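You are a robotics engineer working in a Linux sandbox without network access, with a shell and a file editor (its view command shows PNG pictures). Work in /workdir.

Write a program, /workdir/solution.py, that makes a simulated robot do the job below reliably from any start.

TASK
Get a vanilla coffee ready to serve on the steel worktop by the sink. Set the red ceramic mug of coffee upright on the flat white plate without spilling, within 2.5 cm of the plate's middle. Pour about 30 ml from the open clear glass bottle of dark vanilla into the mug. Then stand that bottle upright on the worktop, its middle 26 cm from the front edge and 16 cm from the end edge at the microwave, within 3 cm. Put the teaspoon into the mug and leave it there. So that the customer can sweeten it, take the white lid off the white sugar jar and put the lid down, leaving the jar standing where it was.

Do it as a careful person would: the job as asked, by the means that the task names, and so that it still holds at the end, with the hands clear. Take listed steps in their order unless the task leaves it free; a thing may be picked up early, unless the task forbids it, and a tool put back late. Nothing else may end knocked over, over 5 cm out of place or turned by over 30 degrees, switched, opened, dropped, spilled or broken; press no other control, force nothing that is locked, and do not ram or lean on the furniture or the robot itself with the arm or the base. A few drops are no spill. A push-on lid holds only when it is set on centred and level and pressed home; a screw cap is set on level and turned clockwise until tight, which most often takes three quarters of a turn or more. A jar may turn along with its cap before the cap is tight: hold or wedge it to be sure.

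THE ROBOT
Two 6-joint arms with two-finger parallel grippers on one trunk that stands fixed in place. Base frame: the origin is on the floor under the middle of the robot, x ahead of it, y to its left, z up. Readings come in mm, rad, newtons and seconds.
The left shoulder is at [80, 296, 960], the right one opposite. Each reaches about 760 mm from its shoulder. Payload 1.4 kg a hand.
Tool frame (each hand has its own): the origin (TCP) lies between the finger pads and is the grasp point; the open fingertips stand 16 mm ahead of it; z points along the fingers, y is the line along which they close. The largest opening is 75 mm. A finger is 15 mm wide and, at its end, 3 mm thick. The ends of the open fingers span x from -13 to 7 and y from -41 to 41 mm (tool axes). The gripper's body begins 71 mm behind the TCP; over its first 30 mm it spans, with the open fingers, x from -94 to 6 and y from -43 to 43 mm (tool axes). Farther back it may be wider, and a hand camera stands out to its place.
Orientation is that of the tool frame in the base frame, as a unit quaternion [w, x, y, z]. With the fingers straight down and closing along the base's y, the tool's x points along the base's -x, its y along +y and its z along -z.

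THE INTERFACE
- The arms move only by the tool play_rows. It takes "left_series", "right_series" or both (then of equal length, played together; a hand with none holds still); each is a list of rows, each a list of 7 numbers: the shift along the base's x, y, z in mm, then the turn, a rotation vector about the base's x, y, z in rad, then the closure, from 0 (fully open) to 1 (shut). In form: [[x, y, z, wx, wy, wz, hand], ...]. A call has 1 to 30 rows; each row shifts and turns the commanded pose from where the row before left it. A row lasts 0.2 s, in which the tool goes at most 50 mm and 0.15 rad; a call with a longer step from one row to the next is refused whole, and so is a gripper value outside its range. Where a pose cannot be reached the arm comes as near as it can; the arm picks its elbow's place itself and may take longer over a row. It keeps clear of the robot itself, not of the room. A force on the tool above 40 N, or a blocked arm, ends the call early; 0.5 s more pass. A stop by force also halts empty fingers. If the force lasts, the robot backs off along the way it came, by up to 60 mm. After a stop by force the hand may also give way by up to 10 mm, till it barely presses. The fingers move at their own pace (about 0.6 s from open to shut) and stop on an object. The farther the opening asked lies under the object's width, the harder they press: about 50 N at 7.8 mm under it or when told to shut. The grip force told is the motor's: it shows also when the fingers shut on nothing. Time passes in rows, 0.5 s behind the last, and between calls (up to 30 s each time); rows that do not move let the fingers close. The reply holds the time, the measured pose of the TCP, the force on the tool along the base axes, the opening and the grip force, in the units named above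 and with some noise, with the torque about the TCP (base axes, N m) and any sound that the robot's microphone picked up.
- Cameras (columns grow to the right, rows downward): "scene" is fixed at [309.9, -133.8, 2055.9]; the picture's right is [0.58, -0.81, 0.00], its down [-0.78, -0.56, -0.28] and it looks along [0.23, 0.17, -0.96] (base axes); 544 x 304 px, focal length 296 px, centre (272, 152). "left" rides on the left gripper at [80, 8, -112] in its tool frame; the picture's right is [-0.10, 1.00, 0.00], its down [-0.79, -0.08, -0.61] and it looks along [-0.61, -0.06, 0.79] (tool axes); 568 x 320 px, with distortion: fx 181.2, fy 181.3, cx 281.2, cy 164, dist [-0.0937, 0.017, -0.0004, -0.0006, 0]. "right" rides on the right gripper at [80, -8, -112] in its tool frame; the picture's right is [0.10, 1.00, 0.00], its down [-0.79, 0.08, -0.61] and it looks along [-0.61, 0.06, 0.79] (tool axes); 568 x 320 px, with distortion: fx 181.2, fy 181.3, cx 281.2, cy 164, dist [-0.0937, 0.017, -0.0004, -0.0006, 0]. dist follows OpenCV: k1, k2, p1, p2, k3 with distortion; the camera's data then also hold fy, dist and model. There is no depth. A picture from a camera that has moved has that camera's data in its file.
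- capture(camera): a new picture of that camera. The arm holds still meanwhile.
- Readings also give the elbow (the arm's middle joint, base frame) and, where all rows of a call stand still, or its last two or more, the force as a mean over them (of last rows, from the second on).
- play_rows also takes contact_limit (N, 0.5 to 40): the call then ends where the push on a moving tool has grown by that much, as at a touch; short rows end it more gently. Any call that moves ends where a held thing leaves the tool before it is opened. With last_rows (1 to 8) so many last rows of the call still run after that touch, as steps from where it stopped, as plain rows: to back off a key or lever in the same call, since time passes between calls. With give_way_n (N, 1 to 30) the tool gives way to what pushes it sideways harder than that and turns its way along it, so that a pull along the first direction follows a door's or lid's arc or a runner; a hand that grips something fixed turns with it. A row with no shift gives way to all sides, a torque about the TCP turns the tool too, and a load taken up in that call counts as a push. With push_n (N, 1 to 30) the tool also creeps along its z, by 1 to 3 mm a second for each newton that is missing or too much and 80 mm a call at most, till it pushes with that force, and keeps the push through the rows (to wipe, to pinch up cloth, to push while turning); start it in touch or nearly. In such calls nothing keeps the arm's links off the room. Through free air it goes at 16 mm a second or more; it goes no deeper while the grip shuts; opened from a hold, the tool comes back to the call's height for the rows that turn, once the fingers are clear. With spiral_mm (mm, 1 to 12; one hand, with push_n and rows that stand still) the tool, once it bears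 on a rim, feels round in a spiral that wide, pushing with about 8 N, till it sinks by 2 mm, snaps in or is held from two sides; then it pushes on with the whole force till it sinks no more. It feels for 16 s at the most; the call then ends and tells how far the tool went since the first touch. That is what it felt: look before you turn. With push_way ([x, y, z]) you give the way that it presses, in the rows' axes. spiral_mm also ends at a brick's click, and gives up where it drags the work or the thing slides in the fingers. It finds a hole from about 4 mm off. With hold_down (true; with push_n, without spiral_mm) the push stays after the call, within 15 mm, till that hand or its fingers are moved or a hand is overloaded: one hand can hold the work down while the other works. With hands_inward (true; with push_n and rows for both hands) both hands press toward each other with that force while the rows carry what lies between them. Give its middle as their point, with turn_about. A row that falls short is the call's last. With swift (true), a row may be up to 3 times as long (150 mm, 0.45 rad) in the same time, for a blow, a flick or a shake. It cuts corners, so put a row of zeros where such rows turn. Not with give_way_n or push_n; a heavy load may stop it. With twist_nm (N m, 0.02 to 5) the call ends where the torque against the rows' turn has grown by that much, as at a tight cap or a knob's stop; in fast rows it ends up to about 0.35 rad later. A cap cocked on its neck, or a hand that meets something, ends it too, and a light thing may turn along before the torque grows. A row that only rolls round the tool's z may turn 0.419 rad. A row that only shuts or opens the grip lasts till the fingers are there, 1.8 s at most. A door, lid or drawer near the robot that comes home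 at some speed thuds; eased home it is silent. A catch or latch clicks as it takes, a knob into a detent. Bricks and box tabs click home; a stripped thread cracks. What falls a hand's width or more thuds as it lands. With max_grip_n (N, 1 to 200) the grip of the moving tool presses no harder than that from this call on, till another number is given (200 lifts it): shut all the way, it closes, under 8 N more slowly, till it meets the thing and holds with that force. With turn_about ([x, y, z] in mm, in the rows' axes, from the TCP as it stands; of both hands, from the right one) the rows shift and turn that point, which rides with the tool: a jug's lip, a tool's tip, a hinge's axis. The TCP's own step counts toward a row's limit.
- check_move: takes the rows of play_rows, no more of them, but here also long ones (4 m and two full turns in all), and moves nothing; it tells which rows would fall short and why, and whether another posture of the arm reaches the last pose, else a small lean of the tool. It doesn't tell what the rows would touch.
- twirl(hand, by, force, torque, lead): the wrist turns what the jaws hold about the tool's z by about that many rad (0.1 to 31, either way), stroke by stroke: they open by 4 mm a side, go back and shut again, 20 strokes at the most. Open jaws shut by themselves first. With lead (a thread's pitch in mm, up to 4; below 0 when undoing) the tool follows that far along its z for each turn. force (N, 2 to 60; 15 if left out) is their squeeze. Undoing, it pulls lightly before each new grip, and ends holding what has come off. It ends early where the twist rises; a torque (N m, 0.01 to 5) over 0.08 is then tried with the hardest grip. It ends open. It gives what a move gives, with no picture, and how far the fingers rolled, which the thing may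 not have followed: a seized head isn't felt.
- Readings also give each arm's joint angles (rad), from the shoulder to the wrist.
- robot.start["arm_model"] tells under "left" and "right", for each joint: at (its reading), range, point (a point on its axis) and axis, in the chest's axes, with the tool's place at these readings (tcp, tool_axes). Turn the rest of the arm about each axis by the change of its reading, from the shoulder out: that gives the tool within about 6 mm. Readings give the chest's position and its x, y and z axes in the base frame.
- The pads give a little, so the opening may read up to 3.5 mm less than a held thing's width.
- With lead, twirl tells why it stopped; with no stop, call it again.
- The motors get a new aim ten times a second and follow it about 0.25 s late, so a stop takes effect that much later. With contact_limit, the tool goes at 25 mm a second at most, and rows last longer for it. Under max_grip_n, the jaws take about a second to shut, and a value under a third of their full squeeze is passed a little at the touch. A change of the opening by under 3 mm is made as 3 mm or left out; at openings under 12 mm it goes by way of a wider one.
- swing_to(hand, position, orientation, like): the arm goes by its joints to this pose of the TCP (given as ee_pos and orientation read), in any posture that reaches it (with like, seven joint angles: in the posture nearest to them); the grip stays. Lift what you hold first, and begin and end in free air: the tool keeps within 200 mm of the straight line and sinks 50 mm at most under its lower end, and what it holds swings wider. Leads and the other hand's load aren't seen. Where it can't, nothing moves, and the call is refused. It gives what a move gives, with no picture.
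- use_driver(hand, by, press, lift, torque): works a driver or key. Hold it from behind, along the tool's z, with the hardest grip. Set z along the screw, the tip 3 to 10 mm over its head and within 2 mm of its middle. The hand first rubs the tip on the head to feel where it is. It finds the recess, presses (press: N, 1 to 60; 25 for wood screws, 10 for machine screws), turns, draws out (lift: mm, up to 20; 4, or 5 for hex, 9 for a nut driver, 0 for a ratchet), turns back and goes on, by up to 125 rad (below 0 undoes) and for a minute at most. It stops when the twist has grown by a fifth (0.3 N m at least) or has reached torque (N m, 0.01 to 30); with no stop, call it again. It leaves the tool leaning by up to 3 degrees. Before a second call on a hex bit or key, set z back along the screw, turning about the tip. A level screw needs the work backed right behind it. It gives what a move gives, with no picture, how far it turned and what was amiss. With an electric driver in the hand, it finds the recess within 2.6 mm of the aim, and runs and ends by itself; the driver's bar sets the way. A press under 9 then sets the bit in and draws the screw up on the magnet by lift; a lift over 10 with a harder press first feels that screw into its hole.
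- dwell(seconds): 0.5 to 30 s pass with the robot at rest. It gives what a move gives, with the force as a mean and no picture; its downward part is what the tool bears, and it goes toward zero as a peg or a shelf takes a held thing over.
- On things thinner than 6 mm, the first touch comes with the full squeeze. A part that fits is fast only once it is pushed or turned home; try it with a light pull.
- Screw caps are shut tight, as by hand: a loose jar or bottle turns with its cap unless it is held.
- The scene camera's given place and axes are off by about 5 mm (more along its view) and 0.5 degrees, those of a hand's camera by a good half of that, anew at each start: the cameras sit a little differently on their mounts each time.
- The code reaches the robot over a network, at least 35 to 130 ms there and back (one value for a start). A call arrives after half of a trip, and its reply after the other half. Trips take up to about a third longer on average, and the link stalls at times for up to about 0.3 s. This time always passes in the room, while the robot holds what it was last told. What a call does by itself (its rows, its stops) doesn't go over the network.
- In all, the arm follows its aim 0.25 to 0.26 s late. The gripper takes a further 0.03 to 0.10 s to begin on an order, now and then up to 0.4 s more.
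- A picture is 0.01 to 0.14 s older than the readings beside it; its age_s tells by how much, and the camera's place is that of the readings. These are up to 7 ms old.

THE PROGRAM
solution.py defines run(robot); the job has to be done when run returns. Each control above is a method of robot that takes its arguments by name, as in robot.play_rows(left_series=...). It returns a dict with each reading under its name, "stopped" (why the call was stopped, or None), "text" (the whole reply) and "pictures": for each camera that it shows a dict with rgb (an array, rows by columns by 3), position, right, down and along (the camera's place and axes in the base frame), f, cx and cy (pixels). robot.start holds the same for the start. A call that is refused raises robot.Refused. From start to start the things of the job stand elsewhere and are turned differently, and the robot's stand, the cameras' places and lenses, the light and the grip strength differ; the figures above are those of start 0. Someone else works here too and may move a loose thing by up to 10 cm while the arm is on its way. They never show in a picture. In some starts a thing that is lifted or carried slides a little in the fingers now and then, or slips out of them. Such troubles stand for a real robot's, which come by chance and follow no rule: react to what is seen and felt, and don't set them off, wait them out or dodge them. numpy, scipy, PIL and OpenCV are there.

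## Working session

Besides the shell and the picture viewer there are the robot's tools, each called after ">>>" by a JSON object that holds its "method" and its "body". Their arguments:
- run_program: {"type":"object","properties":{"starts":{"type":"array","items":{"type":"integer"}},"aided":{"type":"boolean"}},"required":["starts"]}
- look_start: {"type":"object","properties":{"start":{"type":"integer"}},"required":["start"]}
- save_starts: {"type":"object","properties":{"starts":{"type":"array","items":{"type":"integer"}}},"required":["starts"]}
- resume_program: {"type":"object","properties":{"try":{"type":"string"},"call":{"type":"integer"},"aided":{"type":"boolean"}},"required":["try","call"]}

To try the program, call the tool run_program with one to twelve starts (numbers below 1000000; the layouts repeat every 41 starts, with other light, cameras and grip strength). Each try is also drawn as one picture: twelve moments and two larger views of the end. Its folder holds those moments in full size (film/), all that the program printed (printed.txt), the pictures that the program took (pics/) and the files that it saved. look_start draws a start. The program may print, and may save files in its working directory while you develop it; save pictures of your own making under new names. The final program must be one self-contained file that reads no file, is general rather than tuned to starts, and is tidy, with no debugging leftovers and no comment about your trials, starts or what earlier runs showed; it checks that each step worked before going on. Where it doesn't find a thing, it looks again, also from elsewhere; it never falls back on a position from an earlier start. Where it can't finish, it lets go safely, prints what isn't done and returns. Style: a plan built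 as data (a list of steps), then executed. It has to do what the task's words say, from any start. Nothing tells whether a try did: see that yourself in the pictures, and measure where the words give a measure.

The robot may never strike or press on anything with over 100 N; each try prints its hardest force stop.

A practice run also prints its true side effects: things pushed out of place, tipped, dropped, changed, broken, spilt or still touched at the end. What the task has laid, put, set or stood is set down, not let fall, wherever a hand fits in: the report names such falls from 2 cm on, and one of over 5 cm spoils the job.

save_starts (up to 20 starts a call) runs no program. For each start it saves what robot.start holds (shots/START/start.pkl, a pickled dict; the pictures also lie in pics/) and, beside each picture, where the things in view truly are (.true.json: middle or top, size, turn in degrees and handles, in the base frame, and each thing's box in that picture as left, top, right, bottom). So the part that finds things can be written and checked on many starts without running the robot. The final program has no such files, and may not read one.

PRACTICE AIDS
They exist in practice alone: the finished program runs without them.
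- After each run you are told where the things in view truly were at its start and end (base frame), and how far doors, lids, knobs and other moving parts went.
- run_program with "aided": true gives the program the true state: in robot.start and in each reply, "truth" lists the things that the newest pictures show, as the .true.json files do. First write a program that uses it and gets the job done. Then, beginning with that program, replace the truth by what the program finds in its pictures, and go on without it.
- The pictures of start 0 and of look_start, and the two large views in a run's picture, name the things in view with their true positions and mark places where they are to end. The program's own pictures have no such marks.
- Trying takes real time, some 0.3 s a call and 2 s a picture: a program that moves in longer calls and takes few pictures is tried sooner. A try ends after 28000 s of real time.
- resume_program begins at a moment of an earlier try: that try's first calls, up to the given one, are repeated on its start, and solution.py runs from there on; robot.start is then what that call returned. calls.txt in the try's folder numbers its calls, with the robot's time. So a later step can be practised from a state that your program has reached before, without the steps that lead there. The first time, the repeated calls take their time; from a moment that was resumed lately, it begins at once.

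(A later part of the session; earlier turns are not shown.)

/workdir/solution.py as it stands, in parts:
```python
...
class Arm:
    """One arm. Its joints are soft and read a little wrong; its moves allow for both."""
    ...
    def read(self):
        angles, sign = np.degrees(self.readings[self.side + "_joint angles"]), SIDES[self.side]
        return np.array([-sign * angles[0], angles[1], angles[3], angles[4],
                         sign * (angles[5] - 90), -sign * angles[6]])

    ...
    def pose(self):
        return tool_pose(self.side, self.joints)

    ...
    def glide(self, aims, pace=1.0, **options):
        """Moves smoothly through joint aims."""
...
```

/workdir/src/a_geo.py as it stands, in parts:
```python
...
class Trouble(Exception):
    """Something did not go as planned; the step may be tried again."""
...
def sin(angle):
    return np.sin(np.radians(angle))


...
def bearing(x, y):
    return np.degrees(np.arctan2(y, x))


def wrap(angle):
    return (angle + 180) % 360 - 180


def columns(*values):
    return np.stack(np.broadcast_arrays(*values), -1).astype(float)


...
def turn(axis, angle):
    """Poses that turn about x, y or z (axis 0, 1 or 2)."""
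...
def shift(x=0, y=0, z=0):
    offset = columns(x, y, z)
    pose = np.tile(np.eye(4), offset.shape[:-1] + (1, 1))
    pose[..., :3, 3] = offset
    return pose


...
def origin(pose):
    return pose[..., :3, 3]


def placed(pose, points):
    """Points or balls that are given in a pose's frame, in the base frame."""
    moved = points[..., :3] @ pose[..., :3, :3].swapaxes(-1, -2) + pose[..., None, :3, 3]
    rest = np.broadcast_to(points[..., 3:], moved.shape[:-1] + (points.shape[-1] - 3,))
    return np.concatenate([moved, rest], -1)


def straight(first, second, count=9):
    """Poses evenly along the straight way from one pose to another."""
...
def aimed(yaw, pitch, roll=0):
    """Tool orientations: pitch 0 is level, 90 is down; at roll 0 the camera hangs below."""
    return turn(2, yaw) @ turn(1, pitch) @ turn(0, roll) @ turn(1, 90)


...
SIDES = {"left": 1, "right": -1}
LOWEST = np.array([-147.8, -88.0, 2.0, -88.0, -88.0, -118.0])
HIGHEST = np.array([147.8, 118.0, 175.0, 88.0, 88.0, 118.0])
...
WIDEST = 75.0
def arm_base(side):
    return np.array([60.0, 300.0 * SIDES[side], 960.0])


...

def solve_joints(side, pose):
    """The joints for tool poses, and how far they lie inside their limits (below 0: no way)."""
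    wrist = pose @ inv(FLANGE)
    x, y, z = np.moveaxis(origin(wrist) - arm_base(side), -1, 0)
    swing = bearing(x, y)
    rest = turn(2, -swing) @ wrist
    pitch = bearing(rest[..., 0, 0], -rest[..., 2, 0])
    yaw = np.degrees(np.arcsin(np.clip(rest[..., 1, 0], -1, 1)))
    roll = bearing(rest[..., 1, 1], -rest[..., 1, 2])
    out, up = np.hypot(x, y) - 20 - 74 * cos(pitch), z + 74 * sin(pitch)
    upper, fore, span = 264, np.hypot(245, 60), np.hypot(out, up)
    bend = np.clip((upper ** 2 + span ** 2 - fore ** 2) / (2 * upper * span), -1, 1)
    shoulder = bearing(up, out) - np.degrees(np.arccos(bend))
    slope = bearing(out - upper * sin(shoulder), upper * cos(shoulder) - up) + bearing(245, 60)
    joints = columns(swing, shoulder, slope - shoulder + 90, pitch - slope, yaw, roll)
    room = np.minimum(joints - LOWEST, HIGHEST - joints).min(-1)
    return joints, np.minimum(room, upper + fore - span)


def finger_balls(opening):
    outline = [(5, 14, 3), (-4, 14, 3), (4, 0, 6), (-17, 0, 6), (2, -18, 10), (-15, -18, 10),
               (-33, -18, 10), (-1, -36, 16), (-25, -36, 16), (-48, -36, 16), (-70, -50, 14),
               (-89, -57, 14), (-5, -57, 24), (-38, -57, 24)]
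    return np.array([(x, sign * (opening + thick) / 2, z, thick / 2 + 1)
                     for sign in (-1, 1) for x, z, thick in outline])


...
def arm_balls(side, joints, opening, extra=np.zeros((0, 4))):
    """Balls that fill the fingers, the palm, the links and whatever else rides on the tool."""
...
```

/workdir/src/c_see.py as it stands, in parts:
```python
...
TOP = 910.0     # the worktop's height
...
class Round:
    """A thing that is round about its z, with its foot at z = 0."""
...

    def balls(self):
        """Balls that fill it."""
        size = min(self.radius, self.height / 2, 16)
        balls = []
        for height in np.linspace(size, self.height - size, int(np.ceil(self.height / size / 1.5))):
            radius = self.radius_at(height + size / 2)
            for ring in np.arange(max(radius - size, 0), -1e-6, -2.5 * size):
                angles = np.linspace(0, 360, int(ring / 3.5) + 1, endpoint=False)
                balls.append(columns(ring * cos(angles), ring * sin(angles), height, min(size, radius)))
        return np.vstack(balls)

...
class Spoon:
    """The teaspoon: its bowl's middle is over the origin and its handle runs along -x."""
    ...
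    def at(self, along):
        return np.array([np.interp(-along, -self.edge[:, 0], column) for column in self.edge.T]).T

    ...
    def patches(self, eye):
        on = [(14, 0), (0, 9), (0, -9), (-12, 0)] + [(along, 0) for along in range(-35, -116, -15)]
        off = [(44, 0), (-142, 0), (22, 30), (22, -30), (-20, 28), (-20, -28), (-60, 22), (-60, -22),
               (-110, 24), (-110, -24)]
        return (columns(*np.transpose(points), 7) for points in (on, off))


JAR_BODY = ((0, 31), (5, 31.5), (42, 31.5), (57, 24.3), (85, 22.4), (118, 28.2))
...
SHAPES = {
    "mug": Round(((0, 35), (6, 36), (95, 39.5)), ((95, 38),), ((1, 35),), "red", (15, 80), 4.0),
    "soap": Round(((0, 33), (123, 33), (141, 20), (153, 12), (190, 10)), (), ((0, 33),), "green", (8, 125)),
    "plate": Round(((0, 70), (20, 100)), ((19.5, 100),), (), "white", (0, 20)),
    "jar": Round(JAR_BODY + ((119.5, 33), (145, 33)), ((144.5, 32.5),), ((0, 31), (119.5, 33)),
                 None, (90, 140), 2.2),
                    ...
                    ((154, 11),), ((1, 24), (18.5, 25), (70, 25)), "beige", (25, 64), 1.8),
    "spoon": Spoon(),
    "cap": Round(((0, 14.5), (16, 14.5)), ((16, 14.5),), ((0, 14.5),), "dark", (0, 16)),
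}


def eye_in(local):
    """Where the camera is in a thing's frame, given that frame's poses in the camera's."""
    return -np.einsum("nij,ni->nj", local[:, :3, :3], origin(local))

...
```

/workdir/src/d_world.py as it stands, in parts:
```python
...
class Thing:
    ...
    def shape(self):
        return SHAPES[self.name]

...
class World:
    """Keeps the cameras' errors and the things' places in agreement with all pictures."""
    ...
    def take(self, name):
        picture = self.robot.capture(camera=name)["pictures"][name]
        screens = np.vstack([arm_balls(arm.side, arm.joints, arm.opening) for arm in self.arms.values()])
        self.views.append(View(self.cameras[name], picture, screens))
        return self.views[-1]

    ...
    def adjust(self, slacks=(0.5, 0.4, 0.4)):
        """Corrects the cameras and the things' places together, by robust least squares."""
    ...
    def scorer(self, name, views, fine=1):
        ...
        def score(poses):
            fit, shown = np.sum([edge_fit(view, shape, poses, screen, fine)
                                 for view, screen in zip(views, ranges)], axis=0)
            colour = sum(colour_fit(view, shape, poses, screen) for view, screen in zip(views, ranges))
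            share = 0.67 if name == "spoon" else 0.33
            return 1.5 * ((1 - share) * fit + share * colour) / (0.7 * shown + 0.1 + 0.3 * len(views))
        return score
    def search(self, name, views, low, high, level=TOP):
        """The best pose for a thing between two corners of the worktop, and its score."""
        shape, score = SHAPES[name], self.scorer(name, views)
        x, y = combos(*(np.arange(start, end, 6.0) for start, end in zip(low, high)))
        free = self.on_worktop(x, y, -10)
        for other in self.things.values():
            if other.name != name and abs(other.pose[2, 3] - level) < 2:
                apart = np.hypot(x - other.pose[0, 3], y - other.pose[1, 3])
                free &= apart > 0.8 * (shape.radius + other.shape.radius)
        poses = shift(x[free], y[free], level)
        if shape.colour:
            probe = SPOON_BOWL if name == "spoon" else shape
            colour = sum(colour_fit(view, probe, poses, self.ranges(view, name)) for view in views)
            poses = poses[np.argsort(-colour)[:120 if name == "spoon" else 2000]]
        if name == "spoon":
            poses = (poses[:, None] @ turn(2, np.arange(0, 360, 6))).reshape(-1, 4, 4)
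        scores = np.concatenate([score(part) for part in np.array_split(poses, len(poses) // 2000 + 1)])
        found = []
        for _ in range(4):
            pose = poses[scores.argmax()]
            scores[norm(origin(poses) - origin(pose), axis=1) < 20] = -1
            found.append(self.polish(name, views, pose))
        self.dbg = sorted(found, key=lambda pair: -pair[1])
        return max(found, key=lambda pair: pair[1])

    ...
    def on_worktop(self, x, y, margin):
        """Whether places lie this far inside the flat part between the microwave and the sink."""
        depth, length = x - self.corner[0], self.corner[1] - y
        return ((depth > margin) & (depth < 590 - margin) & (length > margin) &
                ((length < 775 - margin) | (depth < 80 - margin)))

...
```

```bash
cd /workdir; python - <<'E'
s=open('src/c_see.py').read()
a=s.index('        on = [(14, 0)');b=s.index('        return (columns(*np.transpose(points), 7)')
s=s[:a]+'''        on = [(16, 0), (7, 10), (7, -10), (-10, 10), (-10, -10), (-3, 0),
              (-35, 0), (-55, 0), (-75, 0), (-90, 0), (-102, 0), (-113, 0)]
        off = [(40, 0), (55, 0), (-138, 0), (-153, 0), (22, 30), (22, -30), (-20, 28), (-20, -28),
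               (-60, 22), (-60, -22), (-105, 20), (-105, -20)]
'''+s[b:]
s=s.replace("return (columns(*np.transpose(points), 7) for points in (on, off))","return (columns(along, across, self.at(along)[:, 2])\n                for along, across in map(np.transpose, (on, off)))")
s=s.replace('''    def balls(self):
        """Balls that fill it."""''','''    def posts(self):
        """Upright cylinders that enclose it, as (x, y, top, radius)."""
        tops = (0.75 * self.height, self.height) if self.profile[-1][1] < 0.5 * self.radius else (self.height,)
        return columns(0, 0, tops, (self.radius, 0.7 * self.radius)[:len(tops)])

    def balls(self):
        """Balls that fill it."""''')
s=s.replace('''    def balls(self):
        along, width''','''    def posts(self):
        return np.array([(x, 0, 13, 8 if x < -20 else 15) for x in range(6, -118, -20)], float)

    def balls(self):
        along, width''')
s=s.replace('''    "spoon": Spoon(),
''','''    "spoon": Spoon(),
''').replace('''(0, 16)),
}
''','''(0, 16)),
    "open jar": Round(JAR_BODY + ((135, 28.5),), ((135, 28),), ((0, 31),), None, (0, 0), 2.0),
    "lid": Round(((0, 33), (25.5, 33)), ((25, 32.5),), ((0, 33),), "white", (5, 22), 0.2),
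}
HANDLE_POSTS = np.array([(50, 0, 88, 11), (66, 0, 88, 11)], float)      # in the mug's frame
HANDLE_BALLS = np.array([(50, 0, 80, 9), (66, 0, 72, 9), (70, 0, 55, 9), (62, 0, 36, 9), (47, 0, 26, 9)], float)
''')
open('src/c_see.py','w').write(s)
s=open('src/d_world.py').read()
s=s.replace('''            return 1.5 * ((1 - share) * fit + share * colour) /''','''            inside = self.on_worktop(poses[:, 0, 3], poses[:, 1, 3], -5) | (name != "spoon")
            return inside * 1.5 * ((1 - share) * fit + share * colour) /''').replace("depth < 590 - margin","depth < 570 - margin").replace("length < 775 - margin","length < 760 - margin").replace("self.on_worktop(x, y, -10)","self.on_worktop(x, y, -5)")
open('src/d_world.py','w').write(s)
E
cat > src/e_plan.py <<'E'


# ---------------------------------------------------------------- keeping clear

COMFORT, TIGHT = 25.0, 6.0      # clearance that is ample, and the least that is accepted
HOME = (25, -35, 90, 82, -20, 12)


def mirrored(side, joints):
    """The left arm's joints, for either arm."""
    sign = SIDES[side]
    return np.array(joints, float) * (sign, 1, 1, 1, sign, sign)


def fittings(corner):
    """Boxes around the room's fittings as (low corner, high corner); the first is the worktop."""
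    front, end = corner
    far = 3000
    return np.array([((front - 5, -far, 0), (far, far, TOP)),
                     ((front + 80, -far, 0), (far, end - 775, TOP + 6)),            # sink's rim
                     ((front + 300, end - 1120, 0), (far, end - 980, TOP + 380)),   # tap
                     ((front, -far, 0), (far, end - 1350, TOP + 300)),              # beyond the sink
                     ((front - 40, end + 15, 0), (far, far, TOP + 15)),             # trolley
                     ((front + 135, end + 90, 0), (far, far, TOP + 230)),           # microwave
                     ((front + 590, -far, 0), (far, far, far)),                     # wall
                     ((-far, -far, 0), (140, far, 905)),                            # robot's stand
                     ((-far, -40, 0), (0, 40, far))], np.float32)                   # its mast


def box_gap(points, box):
    outside = [np.maximum(low - values, values - high) for values, low, high in zip(points, *box)]
    return np.sqrt(sum(np.maximum(gap, 0) ** 2 for gap in outside)) + np.minimum(np.max(outside, 0), 0)


def post_gap(points, post):
    x, y, top, radius = post
    beside, above = np.sqrt((points[0] - x) ** 2 + (points[1] - y) ** 2) - radius, points[2] - top
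    return np.where((beside > 0) & (above > 0), np.sqrt(beside ** 2 + above ** 2), np.maximum(beside, above))


def ball_gaps(balls, others):
    """For each set of balls, its least distance from the other balls."""
    gaps = cdist(balls[..., :3].reshape(-1, 3), others[:, :3]) - others[:, 3]
    return (gaps.min(1).reshape(balls.shape[:-1]) - balls[..., 3]).min(-1)


class Space:
    """The room that one arm has, with this opening and load, when the named things don't count."""

    def __init__(self, world, arm, opening, load=np.zeros((0, 4)), skip=(), others=None):
        self.arm, self.opening, self.load, self.others = arm, opening, load, others
        self.boxes = fittings(world.corner)
        posts = [placed(thing.pose, thing.shape.posts())
                 for thing in world.things.values() if thing.name not in skip]
        if "mug" in world.things and "handle" not in skip:
            posts.append(placed(world.things["mug"].pose, HANDLE_POSTS))
        self.posts = np.vstack(posts + [np.zeros((0, 4))]).astype(np.float32)

    def gaps(self, joints, touching=True):
        """The clearance at each set of joints; fingers and load may be touching the worktop."""
        balls = arm_balls(self.arm.side, joints, self.opening, self.load)
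        *points, radii = np.moveaxis(balls, -1, 0).astype(np.float32)
        over = 2.5 * (box_gap(points, self.boxes[0]) - radii)
        if touching:
            over = over[:, len(finger_balls(0)):balls.shape[1] - len(self.load)]
        gaps = np.full_like(radii, 1e3)
        for box in self.boxes[1:]:
            gaps = np.minimum(gaps, box_gap(points, box))
        for post in self.posts:
            gaps = np.minimum(gaps, post_gap(points, post))
        gaps = np.minimum((gaps - radii).min(1), over.min(1))
        return gaps if self.others is None else np.minimum(gaps, ball_gaps(balls, self.others))

    def comfort(self, poses, most=COMFORT):
        """For tool poses, the lesser of clearance and room in the joints; far below 0 out of reach."""
        joints, room = solve_joints(self.arm.side, poses, self.arm.offsets)
        comfort = np.where(room > 0.3, np.minimum(TIGHT + 2 * room, most), -100.0).ravel()
        within = np.flatnonzero(comfort > 0)
        for part in np.array_split(within, len(within) // 500 + 1):
            if len(part):
                comfort[part] = np.minimum(comfort[part], self.gaps(joints.reshape(-1, 6)[part]))
        return comfort.reshape(room.shape)

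    def along(self, poses):
        """The least comfort along each row of tool poses."""
        comfort = np.where((solve_joints(self.arm.side, poses, self.arm.offsets)[1] > 0.3).all(-1),
                           COMFORT, -100.0)
        for index in range(poses.shape[-3]):
            open_ = comfort > 0
            comfort[open_] = np.minimum(comfort[open_], self.comfort(poses[open_][:, index]))
        return comfort


def route(start, goal, nodes, scale, clearance, wanted, dislike=lambda states: 0):
    """The best way from start to goal through some of the nodes, as closely spaced states."""
    least = min(TIGHT, clearance(np.array([start, goal])).min()) - 2
    nodes = np.vstack([start, goal, nodes[clearance(nodes) > TIGHT + 4][:300]])
    lengths = cdist(nodes * scale, nodes * scale)
    costs, tested = lengths * (1 + np.add.outer(dislike(nodes), dislike(nodes)) / 2) + 20, set()

    def leg(first, second):
        return np.linspace(nodes[first], nodes[second], int(lengths[first, second] / 12) + 2)
    for attempt in range(700):
        totals, before = dijkstra(costs, indices=0, return_predecessors=True)
        if np.isinf(totals[1]):
            break
        way = [1]
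        while way[0]:
            way.insert(0, before[way[0]])
        legs = list(zip(way, way[1:]))
        if tested.issuperset(legs):
            return np.vstack([leg(*pair)[1:] for pair in legs])
        for first, second in set(legs) - tested:
            tested |= {(first, second), (second, first)}
            gaps = clearance(leg(first, second))
            toll = 1 + (12 if attempt < 150 else 0) * np.mean(np.maximum(1 - gaps / wanted, 0) ** 2)
            costs[first, second] *= toll if gaps.min() > least else np.inf
            costs[second, first] = costs[first, second]
    raise Trouble("no free way was found")


def free_route(space, start, goal):
    """Joints along a way for an arm that is free to turn its hand."""
    random = np.random.default_rng(0)
    low, high = LOWEST + space.arm.offsets, HIGHEST + space.arm.offsets
    shares = np.clip(random.uniform(-0.3, 1.3, (900, 1)), 0, 1)
    scatter = random.normal(size=(900, 6)) * (15, 22, 22, 25, 20, 20) * random.uniform(0.1, 1.3, (900, 1))
    nodes = np.clip(start + shares * (goal - start) + scatter, low, high)
    nodes[:, 2] = np.maximum(nodes[:, 2], 25)
    return route(start, goal, nodes, np.array([8, 7, 7, 4, 3, 2]),
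                 lambda joints: space.gaps(joints, touching=False), 50)


def level_route(space, grasp, start, goal):
    """Tool poses along a low way for a thing that stays upright."""
    def state(pose):
        radial = bearing(*(origin(pose) - arm_base(space.arm.side))[:2])
        yaw = bearing(*pose[:2, 0])
        heading = bearing(*(pose @ grasp)[:2, 1]) - 90
        return np.append(origin(pose), yaw + radial + wrap(heading - radial) - heading)

    def tools(states):
        return shift(*states.T[:3]) @ turn(2, states.T[3]) @ grasp
    first, last = state(start), state(goal)
    facing = bearing(*grasp[:2, 1]) - 90
    for end in (first, last):
        end[3] = wrap(end[3] + facing) - facing
    floor = min(first[2], last[2])
    random = np.random.default_rng(0)
    shares = np.clip(random.uniform(-0.2, 1.2, (1500, 1)), 0, 1)
    scatter = random.normal(size=(1500, 4)) * (110, 110, 70, 25) * random.uniform(0.1, 1.3, (1500, 1))
    nodes = first + shares * (last - first) + scatter
    nodes[:, 2] = np.maximum(nodes[:, 2], floor)
    return tools(route(first, last, nodes, np.array([1, 1, 1, 2]),
                       lambda states: space.comfort(tools(states)), 22,
                       lambda states: (states[:, 2] - floor) / 50))


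# ---------------------------------------------------------------- ways to hold the things

@dataclass(frozen=True, eq=False)
class Grasp:
    """How a hand takes a thing; the poses are the tool's, in the thing's frame."""
    tool: np.ndarray
    standoff: np.ndarray    # where the last look is taken and the straight approach begins
    opening: float
    width: tuple            # the least and the most that the shut fingers may read
    cost: float = 0.0

    def turned(self, pose):
        return replace(self, tool=pose @ self.tool, standoff=pose @ self.standoff)

    def approach(self):
        return straight(self.tool, self.standoff, 4)


def side_grasp(pitch, height, ahead, back, up, width, cost=0.0):
    """Takes a round thing from its side, with its axis so far ahead of the TCP."""
    tool = shift(-ahead, 0, height) @ aimed(0, pitch)
    return Grasp(tool, shift(-back, 0, up) @ tool, WIDEST, width, cost)


def rim_grasp(pitch, depth, side, cost):
    """Pinches the mug's wall, one finger inside but well above the coffee."""
    chord = depth / np.tan(np.radians(pitch)) + 13 * sin(pitch)
    width = 39 - np.sqrt(35.5 ** 2 - chord ** 2 / 4)
    corner = shift(chord / 2 - 13 * sin(pitch), side * (39 - width / 2), 95 - depth)
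    tool = corner @ aimed(0, pitch) @ shift(-7, 0, -16)
    return Grasp(tool, shift(-45, 0, 55) @ tool, width + 22, (1.5, width + 8), cost)


def spoon_grasp(pitch, yaw, cost):
    """Takes the spoon's handle with the fingertips on the worktop; at yaw 180 the bowl is behind."""
    tool = shift(-88) @ turn(2, yaw) @ shift(3 - 9 * (pitch > 75)) @ aimed(0, pitch) @ shift(-7, 0, -16)
    return Grasp(tool, shift(z=45) @ tool @ shift(z=-15), 30, (1.5, 15), cost)


POURING = [side_grasp(pitch, height, 0, back, up, (42, 54), cost + (up > 50))
           for pitch, height, cost in ((22, 65, 0), (27, 62, 1), (17, 72, 2))
           for back, up in ((65, 12), (35, 105))]
GRASPS = {
    "mug": [rim_grasp(pitch, depth, side, cost) for side in (-1, 1)
            for pitch, depth, cost in ((50, 24, 0), (65, 24, 1), (35, 22, 2), (25, 19, 7))],
    "bottle": POURING + [side_grasp(pitch, height, ahead, 55, 5, (36, 54), 4 + ahead / 2)
                         for pitch, height in ((11, 82), (5, 94), (1, 103)) for ahead in (0, 9, 18)],
    "spoon": [spoon_grasp(pitch, yaw, cost) for yaw in (180, 0)
              for pitch, cost in ((90, 0), (80, 0), (70, 1), (55, 2), (42, 4))],
    "jar": [side_grasp(24, 48, 9, 62, 12, (55, 67))],
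    "lid": [side_grasp(pitch, 19, 5, 62, 25, (58, 70), cost) for pitch, cost in ((50, 0), (42, 1), (60, 1))],
}
SPINS = turn(2, np.arange(0, 360, 8))


def spins(name):
    """The turns about z after which a thing is, to a grasp, the same."""
    return SPINS[:1] if name == "spoon" else SPINS


def load_balls(name, tool):
    """The balls of a held thing in the tool frame, given the tool's pose in the thing's."""
    balls = SHAPES[name].balls()
    return placed(inv(tool), np.vstack([balls, HANDLE_BALLS]) if name == "mug" else balls)
E
python - <<'E'
g=open('/workdir/src/a_geo.py').read()
g=g.replace('def solve_joints(side, pose):','def solve_joints(side, pose, offsets=0):').replace('np.minimum(joints - LOWEST, HIGHEST - joints)','np.minimum(joints - offsets - LOWEST, HIGHEST - joints + offsets)')
open('/workdir/src/a_geo.py','w').write(g)
E
cat > x2.py <<'E'

def run(robot):
    readings=dict(robot.start)
    arms={s:Arm(robot,s,readings) for s in SIDES};w=World(robot,arms)
    for a in arms.values():
        p=a.pose;up=shift(z=1110-p[2,3])@p
        q=solve_joints(a.side,straight(p,up,5))[0]
        a.glide(np.vstack([np.clip(q[1:],LOWEST+2,HIGHEST-2),mirrored(a.side,HOME)]))
    for c in w.cameras: w.take(c)
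    for a in arms.values():
        for P in[(10,0,62,83,-35,38),(-35,8,60,83,20,-25)]:
            a.glide([mirrored(a.side,P)]);w.take(a.side)
        a.glide([mirrored(a.side,HOME)])
    w.adjust((4,3,2,1.5,1,.7,.5,.4))
    L,R=arms['left'],arms['right']
    def go(a,T):
        q,m=solve_joints(a.side,T,a.offsets);assert m>0,(m,q)
        a.glide([q-a.offsets]);a.glide([a.aim+q-a.joints])
    go(L,shift(440,100,1230)@aimed(0,25))
    go(R,shift(330,-130,1290)@aimed(0,15))
    for roll in (0,90,-90):
        go(L,shift(400,20,1250)@aimed(-20,0,roll));w.take('right');w.take('left')
    go(L,shift(440,100,1230)@aimed(0,0))
    go(R,shift(360,-130,1270)@aimed(65,10,0))
    for g in (75,0):
      L.gap=g
      for roll in (0,90,-90):
        go(L,shift(400,20,1240)@aimed(-20,0,roll));w.take('right');w.take('left')
    L.gap=75
    go(L,shift(400,20,1240)@aimed(-75,0,0));w.take('right');w.take('left')
E
cat src/[a-e]_*.py x2.py src/z_dev.py > solution.py; python - <<'E'
from dv import *
for s,T in[('left',shift(440,100,1230)@aimed(0,25)),('right',shift(330,-130,1290)@aimed(0,15)),('right',shift(360,-130,1270)@aimed(65,10,0)),('left',shift(400,20,1240)@aimed(-75,0,0)),('left',shift(440,100,1230)@aimed(0,0))]+[('left',shift(400,20,1250)@aimed(-20,0,r)) for r in(0,90,-90)]:
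    print(solve_joints(s,T))
E
```

```text
(array([-38.9,   8.2,  57.1,  55.6,  34.7, -18.8]), np.float64(32.376835519892154))
(array([ 54.6, -10.5,  66.4,  58.9, -52. ,  20. ]), np.float64(29.082890718987287))
(array([  6.9, -12.8,  80.6,  40.7,  56.7, -15.6]), np.float64(31.312566179337466))
(array([-21.9,  -4.1,  93.9,   0.2, -53.1,  -0. ]), np.float64(34.898343397230725))
(array([-43.1, -10.4, 101.7,  -1.3,  43.1,  -0. ]), np.float64(44.89670154064081))
(array([-50.5, -10.1,  96.7,   3.3,  30.5,  -0. ]), np.float64(57.4696360475878))
(array([-57.5,  -6.7, 104.2,  -7.4,  37.5,  90. ]), np.float64(28.0))
(array([-42.4, -16.3, 111.7,  -5.4,  22.4, -90. ]), np.float64(28.0))
```

```bash
cd /workdir; ls; wc -l src/*; cat src/a_geo.py src/b_arm.py
```

```text
crop.py
dv.py
fit1.py
geo.py
k_.py
kin.py
lay.py
loc.py
mont.py
old
ov.py
pics
rl.py
runs
shots
showlog.py
solution.py
src
start0
t0.py
t1.py
t2.py
t2b.py
t3.py
t4.py
t5.py
t6.py
util.py
v
vp.py
x1.py
x2.py
  176 src/a_geo.py
   79 src/b_arm.py
  346 src/c_see.py
  171 src/d_world.py
  222 src/e_plan.py
   38 src/z_dev.py
 1032 total
"""Gets a vanilla coffee ready to serve: mug on the plate, vanilla, spoon, sugar jar opened.

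Lengths are in mm and angles in degrees. A pose is a 4 x 4 matrix in the base frame, and
most functions take whole arrays of poses. A ball is a row (x, y, z, radius).
"""
from collections import namedtuple
from dataclasses import dataclass, field, replace

import cv2
import numpy as np
from numpy.linalg import inv, norm
from scipy import ndimage
from scipy.optimize import least_squares
from scipy.sparse.csgraph import dijkstra
from scipy.spatial.distance import cdist
from scipy.spatial.transform import Rotation


class Trouble(Exception):
    """Something did not go as planned; the step may be tried again."""


# ---------------------------------------------------------------- geometry

def sin(angle):
    return np.sin(np.radians(angle))


def cos(angle):
    return np.cos(np.radians(angle))


def bearing(x, y):
    return np.degrees(np.arctan2(y, x))


def wrap(angle):
    return (angle + 180) % 360 - 180


def columns(*values):
    return np.stack(np.broadcast_arrays(*values), -1).astype(float)


def combos(*ranges):
    """Every combination of the ranges' values, as one flat array per range."""
    return [values.ravel() for values in np.meshgrid(*ranges, indexing="ij")]


def turn(axis, angle):
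    """Poses that turn about x, y or z (axis 0, 1 or 2)."""
    pose = np.tile(np.eye(4), np.shape(angle) + (1, 1))
    i, j = (axis + 1) % 3, (axis + 2) % 3
    pose[..., i, i] = pose[..., j, j] = cos(angle)
    pose[..., j, i] = sin(angle)
    pose[..., i, j] = -sin(angle)
    return pose


def shift(x=0, y=0, z=0):
    offset = columns(x, y, z)
    pose = np.tile(np.eye(4), offset.shape[:-1] + (1, 1))
    pose[..., :3, 3] = offset
    return pose


def twist(vector):
    """The pose that turns by a rotation vector."""
    pose = np.eye(4)
    pose[:3, :3] = Rotation.from_rotvec(np.array(vector, float), degrees=True).as_matrix()
    return pose


def rotation_between(first, second):
    """The rotation vectors, about the base's axes, that lead from first to second."""
    change = second[..., :3, :3] @ first[..., :3, :3].swapaxes(-1, -2)
    return Rotation.from_matrix(change).as_rotvec(degrees=True)


def origin(pose):
    return pose[..., :3, 3]


def placed(pose, points):
    """Points or balls that are given in a pose's frame, in the base frame."""
    moved = points[..., :3] @ pose[..., :3, :3].swapaxes(-1, -2) + pose[..., None, :3, 3]
    rest = np.broadcast_to(points[..., 3:], moved.shape[:-1] + (points.shape[-1] - 3,))
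    return np.concatenate([moved, rest], -1)


def straight(first, second, count=9):
    """Poses evenly along the straight way from one pose to another."""
    spin, step = rotation_between(first, second), origin(second) - origin(first)
    shares = np.linspace(0, 1, count)
    poses = np.array([twist(share * spin) @ first for share in shares])
    poses[:, :3, 3] = origin(first) + shares[:, None] * step
    return poses


def aimed(yaw, pitch, roll=0):
    """Tool orientations: pitch 0 is level, 90 is down; at roll 0 the camera hangs below."""
    return turn(2, yaw) @ turn(1, pitch) @ turn(0, roll) @ turn(1, 90)


# ---------------------------------------------------------------- the arms' build

SIDES = {"left": 1, "right": -1}
LOWEST = np.array([-147.8, -88.0, 2.0, -88.0, -88.0, -118.0])
HIGHEST = np.array([147.8, 118.0, 175.0, 88.0, 88.0, 118.0])
LINKS = (shift(), shift(20), shift(z=264) @ turn(1, -90), shift(245, 0, 60), shift(74), shift())
FLANGE = turn(1, 90) @ shift(44, 0, 166.3)
JOINT_AXES = (2, 1, 1, 1, 2, 0)
WIDEST = 75.0


def arm_base(side):
    return np.array([60.0, 300.0 * SIDES[side], 960.0])


def joint_frames(side, joints):
    """The poses of the six joints and of the tool."""
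    frames = [shift(*arm_base(side))]
    for index, (link, axis) in enumerate(zip(LINKS, JOINT_AXES)):
        frames.append(frames[-1] @ link @ turn(axis, joints[..., index]))
    return frames[1:] + [frames[-1] @ FLANGE]


def tool_pose(side, joints):
    return joint_frames(side, joints)[-1]


def solve_joints(side, pose, offsets=0):
    """The joints for tool poses, and how far they lie inside their limits (below 0: no way)."""
    wrist = pose @ inv(FLANGE)
    x, y, z = np.moveaxis(origin(wrist) - arm_base(side), -1, 0)
    swing = bearing(x, y)
    rest = turn(2, -swing) @ wrist
    pitch = bearing(rest[..., 0, 0], -rest[..., 2, 0])
    yaw = np.degrees(np.arcsin(np.clip(rest[..., 1, 0], -1, 1)))
    roll = bearing(rest[..., 1, 1], -rest[..., 1, 2])
    out, up = np.hypot(x, y) - 20 - 74 * cos(pitch), z + 74 * sin(pitch)
    upper, fore, span = 264, np.hypot(245, 60), np.hypot(out, up)
    bend = np.clip((upper ** 2 + span ** 2 - fore ** 2) / (2 * upper * span), -1, 1)
    shoulder = bearing(up, out) - np.degrees(np.arccos(bend))
    slope = bearing(out - upper * sin(shoulder), upper * cos(shoulder) - up) + bearing(245, 60)
    joints = columns(swing, shoulder, slope - shoulder + 90, pitch - slope, yaw, roll)
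    room = np.minimum(joints - offsets - LOWEST, HIGHEST - joints + offsets).min(-1)
    return joints, np.minimum(room, upper + fore - span)


def finger_balls(opening):
    outline = [(5, 14, 3), (-4, 14, 3), (4, 0, 6), (-17, 0, 6), (2, -18, 10), (-15, -18, 10),
               (-33, -18, 10), (-1, -36, 16), (-25, -36, 16), (-48, -36, 16), (-70, -50, 14),
               (-89, -57, 14), (-5, -57, 24), (-38, -57, 24)]
    return np.array([(x, sign * (opening + thick) / 2, z, thick / 2 + 1)
                     for sign in (-1, 1) for x, z, thick in outline])


def palm_balls(side):
    """The gripper's body, motor and camera, in the tool frame."""
    plate = [(x, y, -80, 13) for x in (-84, -57, -30, -4) for y in (-33, 0, 33)]
    motor = [(-44, 0, -110, 30), (-44, 0, -140, 32), (-44, 0, -166, 36), (-85, 0, -95, 15)]
    camera = [(80, 8 * SIDES[side], -120, 19), (50, 0, -122, 8), (20, 0, -122, 8)]
    return np.array(plate + motor + camera, float)


def arm_balls(side, joints, opening, extra=np.zeros((0, 4))):
    """Balls that fill the fingers, the palm, the links and whatever else rides on the tool."""
    frames = joint_frames(side, joints)
    upper = np.array([(0, 0, z, 40.0) for z in (90, 150, 210, 264)])
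    fore = np.array([(x, 0, 55, 38.0) for x in (0, 50, 100, 150, 200, 245)])
    return np.concatenate([
        placed(frames[6], np.vstack([finger_balls(opening), palm_balls(side)])),
        placed(frames[1], upper), placed(frames[2], fore),
        placed(frames[3], np.array([(40, 0, 20, 38.0), (74, 0, 45, 36.0)])),
        placed(frames[6], extra)], -2)


# ---------------------------------------------------------------- moving an arm

STIFFNESS = np.radians([80, 80, 80, 10, 10, 10]) * 1000    # N mm per degree at each joint
STRIDE, SWEEP = 42.0, 7.0                                  # the longest shift and turn of a row


class Arm:
    """One arm. Its joints are soft and read a little wrong; its moves allow for both."""

    def __init__(self, robot, side, readings):
        self.robot, self.side, self.readings = robot, side, readings
        self.offsets = np.zeros(6)      # true joints minus read joints
        self.aim = self.read            # the joints last commanded
        self.gap = self.opening         # the opening last commanded
        self.held = None                # the thing in the fingers
        self.grasp = None               # the tool's pose in that thing's frame
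        self.bearing = 0.0              # the share of its weight that the arm bears
        camera = camera_pose(readings["pictures"][side])
        self.mount = inv(tool_pose(side, self.read)) @ camera

    @property
    def read(self):
        angles, sign = np.degrees(self.readings[self.side + "_joint angles"]), SIDES[self.side]
        return np.array([-sign * angles[0], angles[1], angles[3], angles[4],
                         sign * (angles[5] - 90), -sign * angles[6]])

    @property
    def opening(self):
        return self.readings[self.side + "_opening"]

    @property
    def joints(self):
        return self.read + self.offsets

    @property
    def pose(self):
        return tool_pose(self.side, self.joints)

    def play(self, aims, **options):
        """Plays one row to each of the joint aims."""
        poses = tool_pose(self.side, np.vstack([self.aim, aims]))
        rows = np.column_stack([np.diff(origin(poses), axis=0),
                                np.radians(rotation_between(poses[:-1], poses[1:])),
                                np.full(len(aims), np.clip(1 - self.gap / WIDEST, 0, 1))])
        reply = self.robot.play_rows(**{self.side + "_series": rows.tolist()}, **options)
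        self.readings.update(reply)
        self.aim = aims[-1]
        if reply["stopped"]:
            self.aim = self.read
            raise Trouble(f"the {self.side} arm was stopped: {reply['stopped']}")

    def glide(self, aims, pace=1.0, **options):
        """Moves smoothly through joint aims."""
        corners = np.vstack([self.aim, aims])
        fine = resampled(corners, np.arange(len(corners)), np.arange(0, len(aims) + 0.01, 0.1))
        poses = tool_pose(self.side, fine)
        effort = np.max([norm(np.diff(origin(poses), axis=0), axis=1) / STRIDE,
                         norm(rotation_between(poses[:-1], poses[1:]), axis=1) / SWEEP,
                         np.abs(np.diff(fine, axis=0)).max(1) / (1.5 * SWEEP)], axis=0)
        clock = np.append(0, np.cumsum(effort + 1e-6)) / pace
        calls = int(np.ceil(clock[-1] / 26))
        span = clock[-1] / calls
        rows = np.arange(np.ceil(span) + 2)
        ticks = np.cumsum(np.minimum(np.minimum(rows + 1, rows[::-1] + 1), 3))
        for call in range(calls):
            self.play(resampled(fine, clock, span * (call + ticks / ticks[-1])), **options)


def resampled(values, clock, times):
    return np.column_stack([np.interp(times, clock, column) for column in values.T])


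def camera_pose(picture):
    pose = shift(*picture["position"])
    left, _, right = np.linalg.svd(columns(picture["right"], picture["down"], picture["along"]))
    pose[:3, :3] = left @ right
    return pose
```

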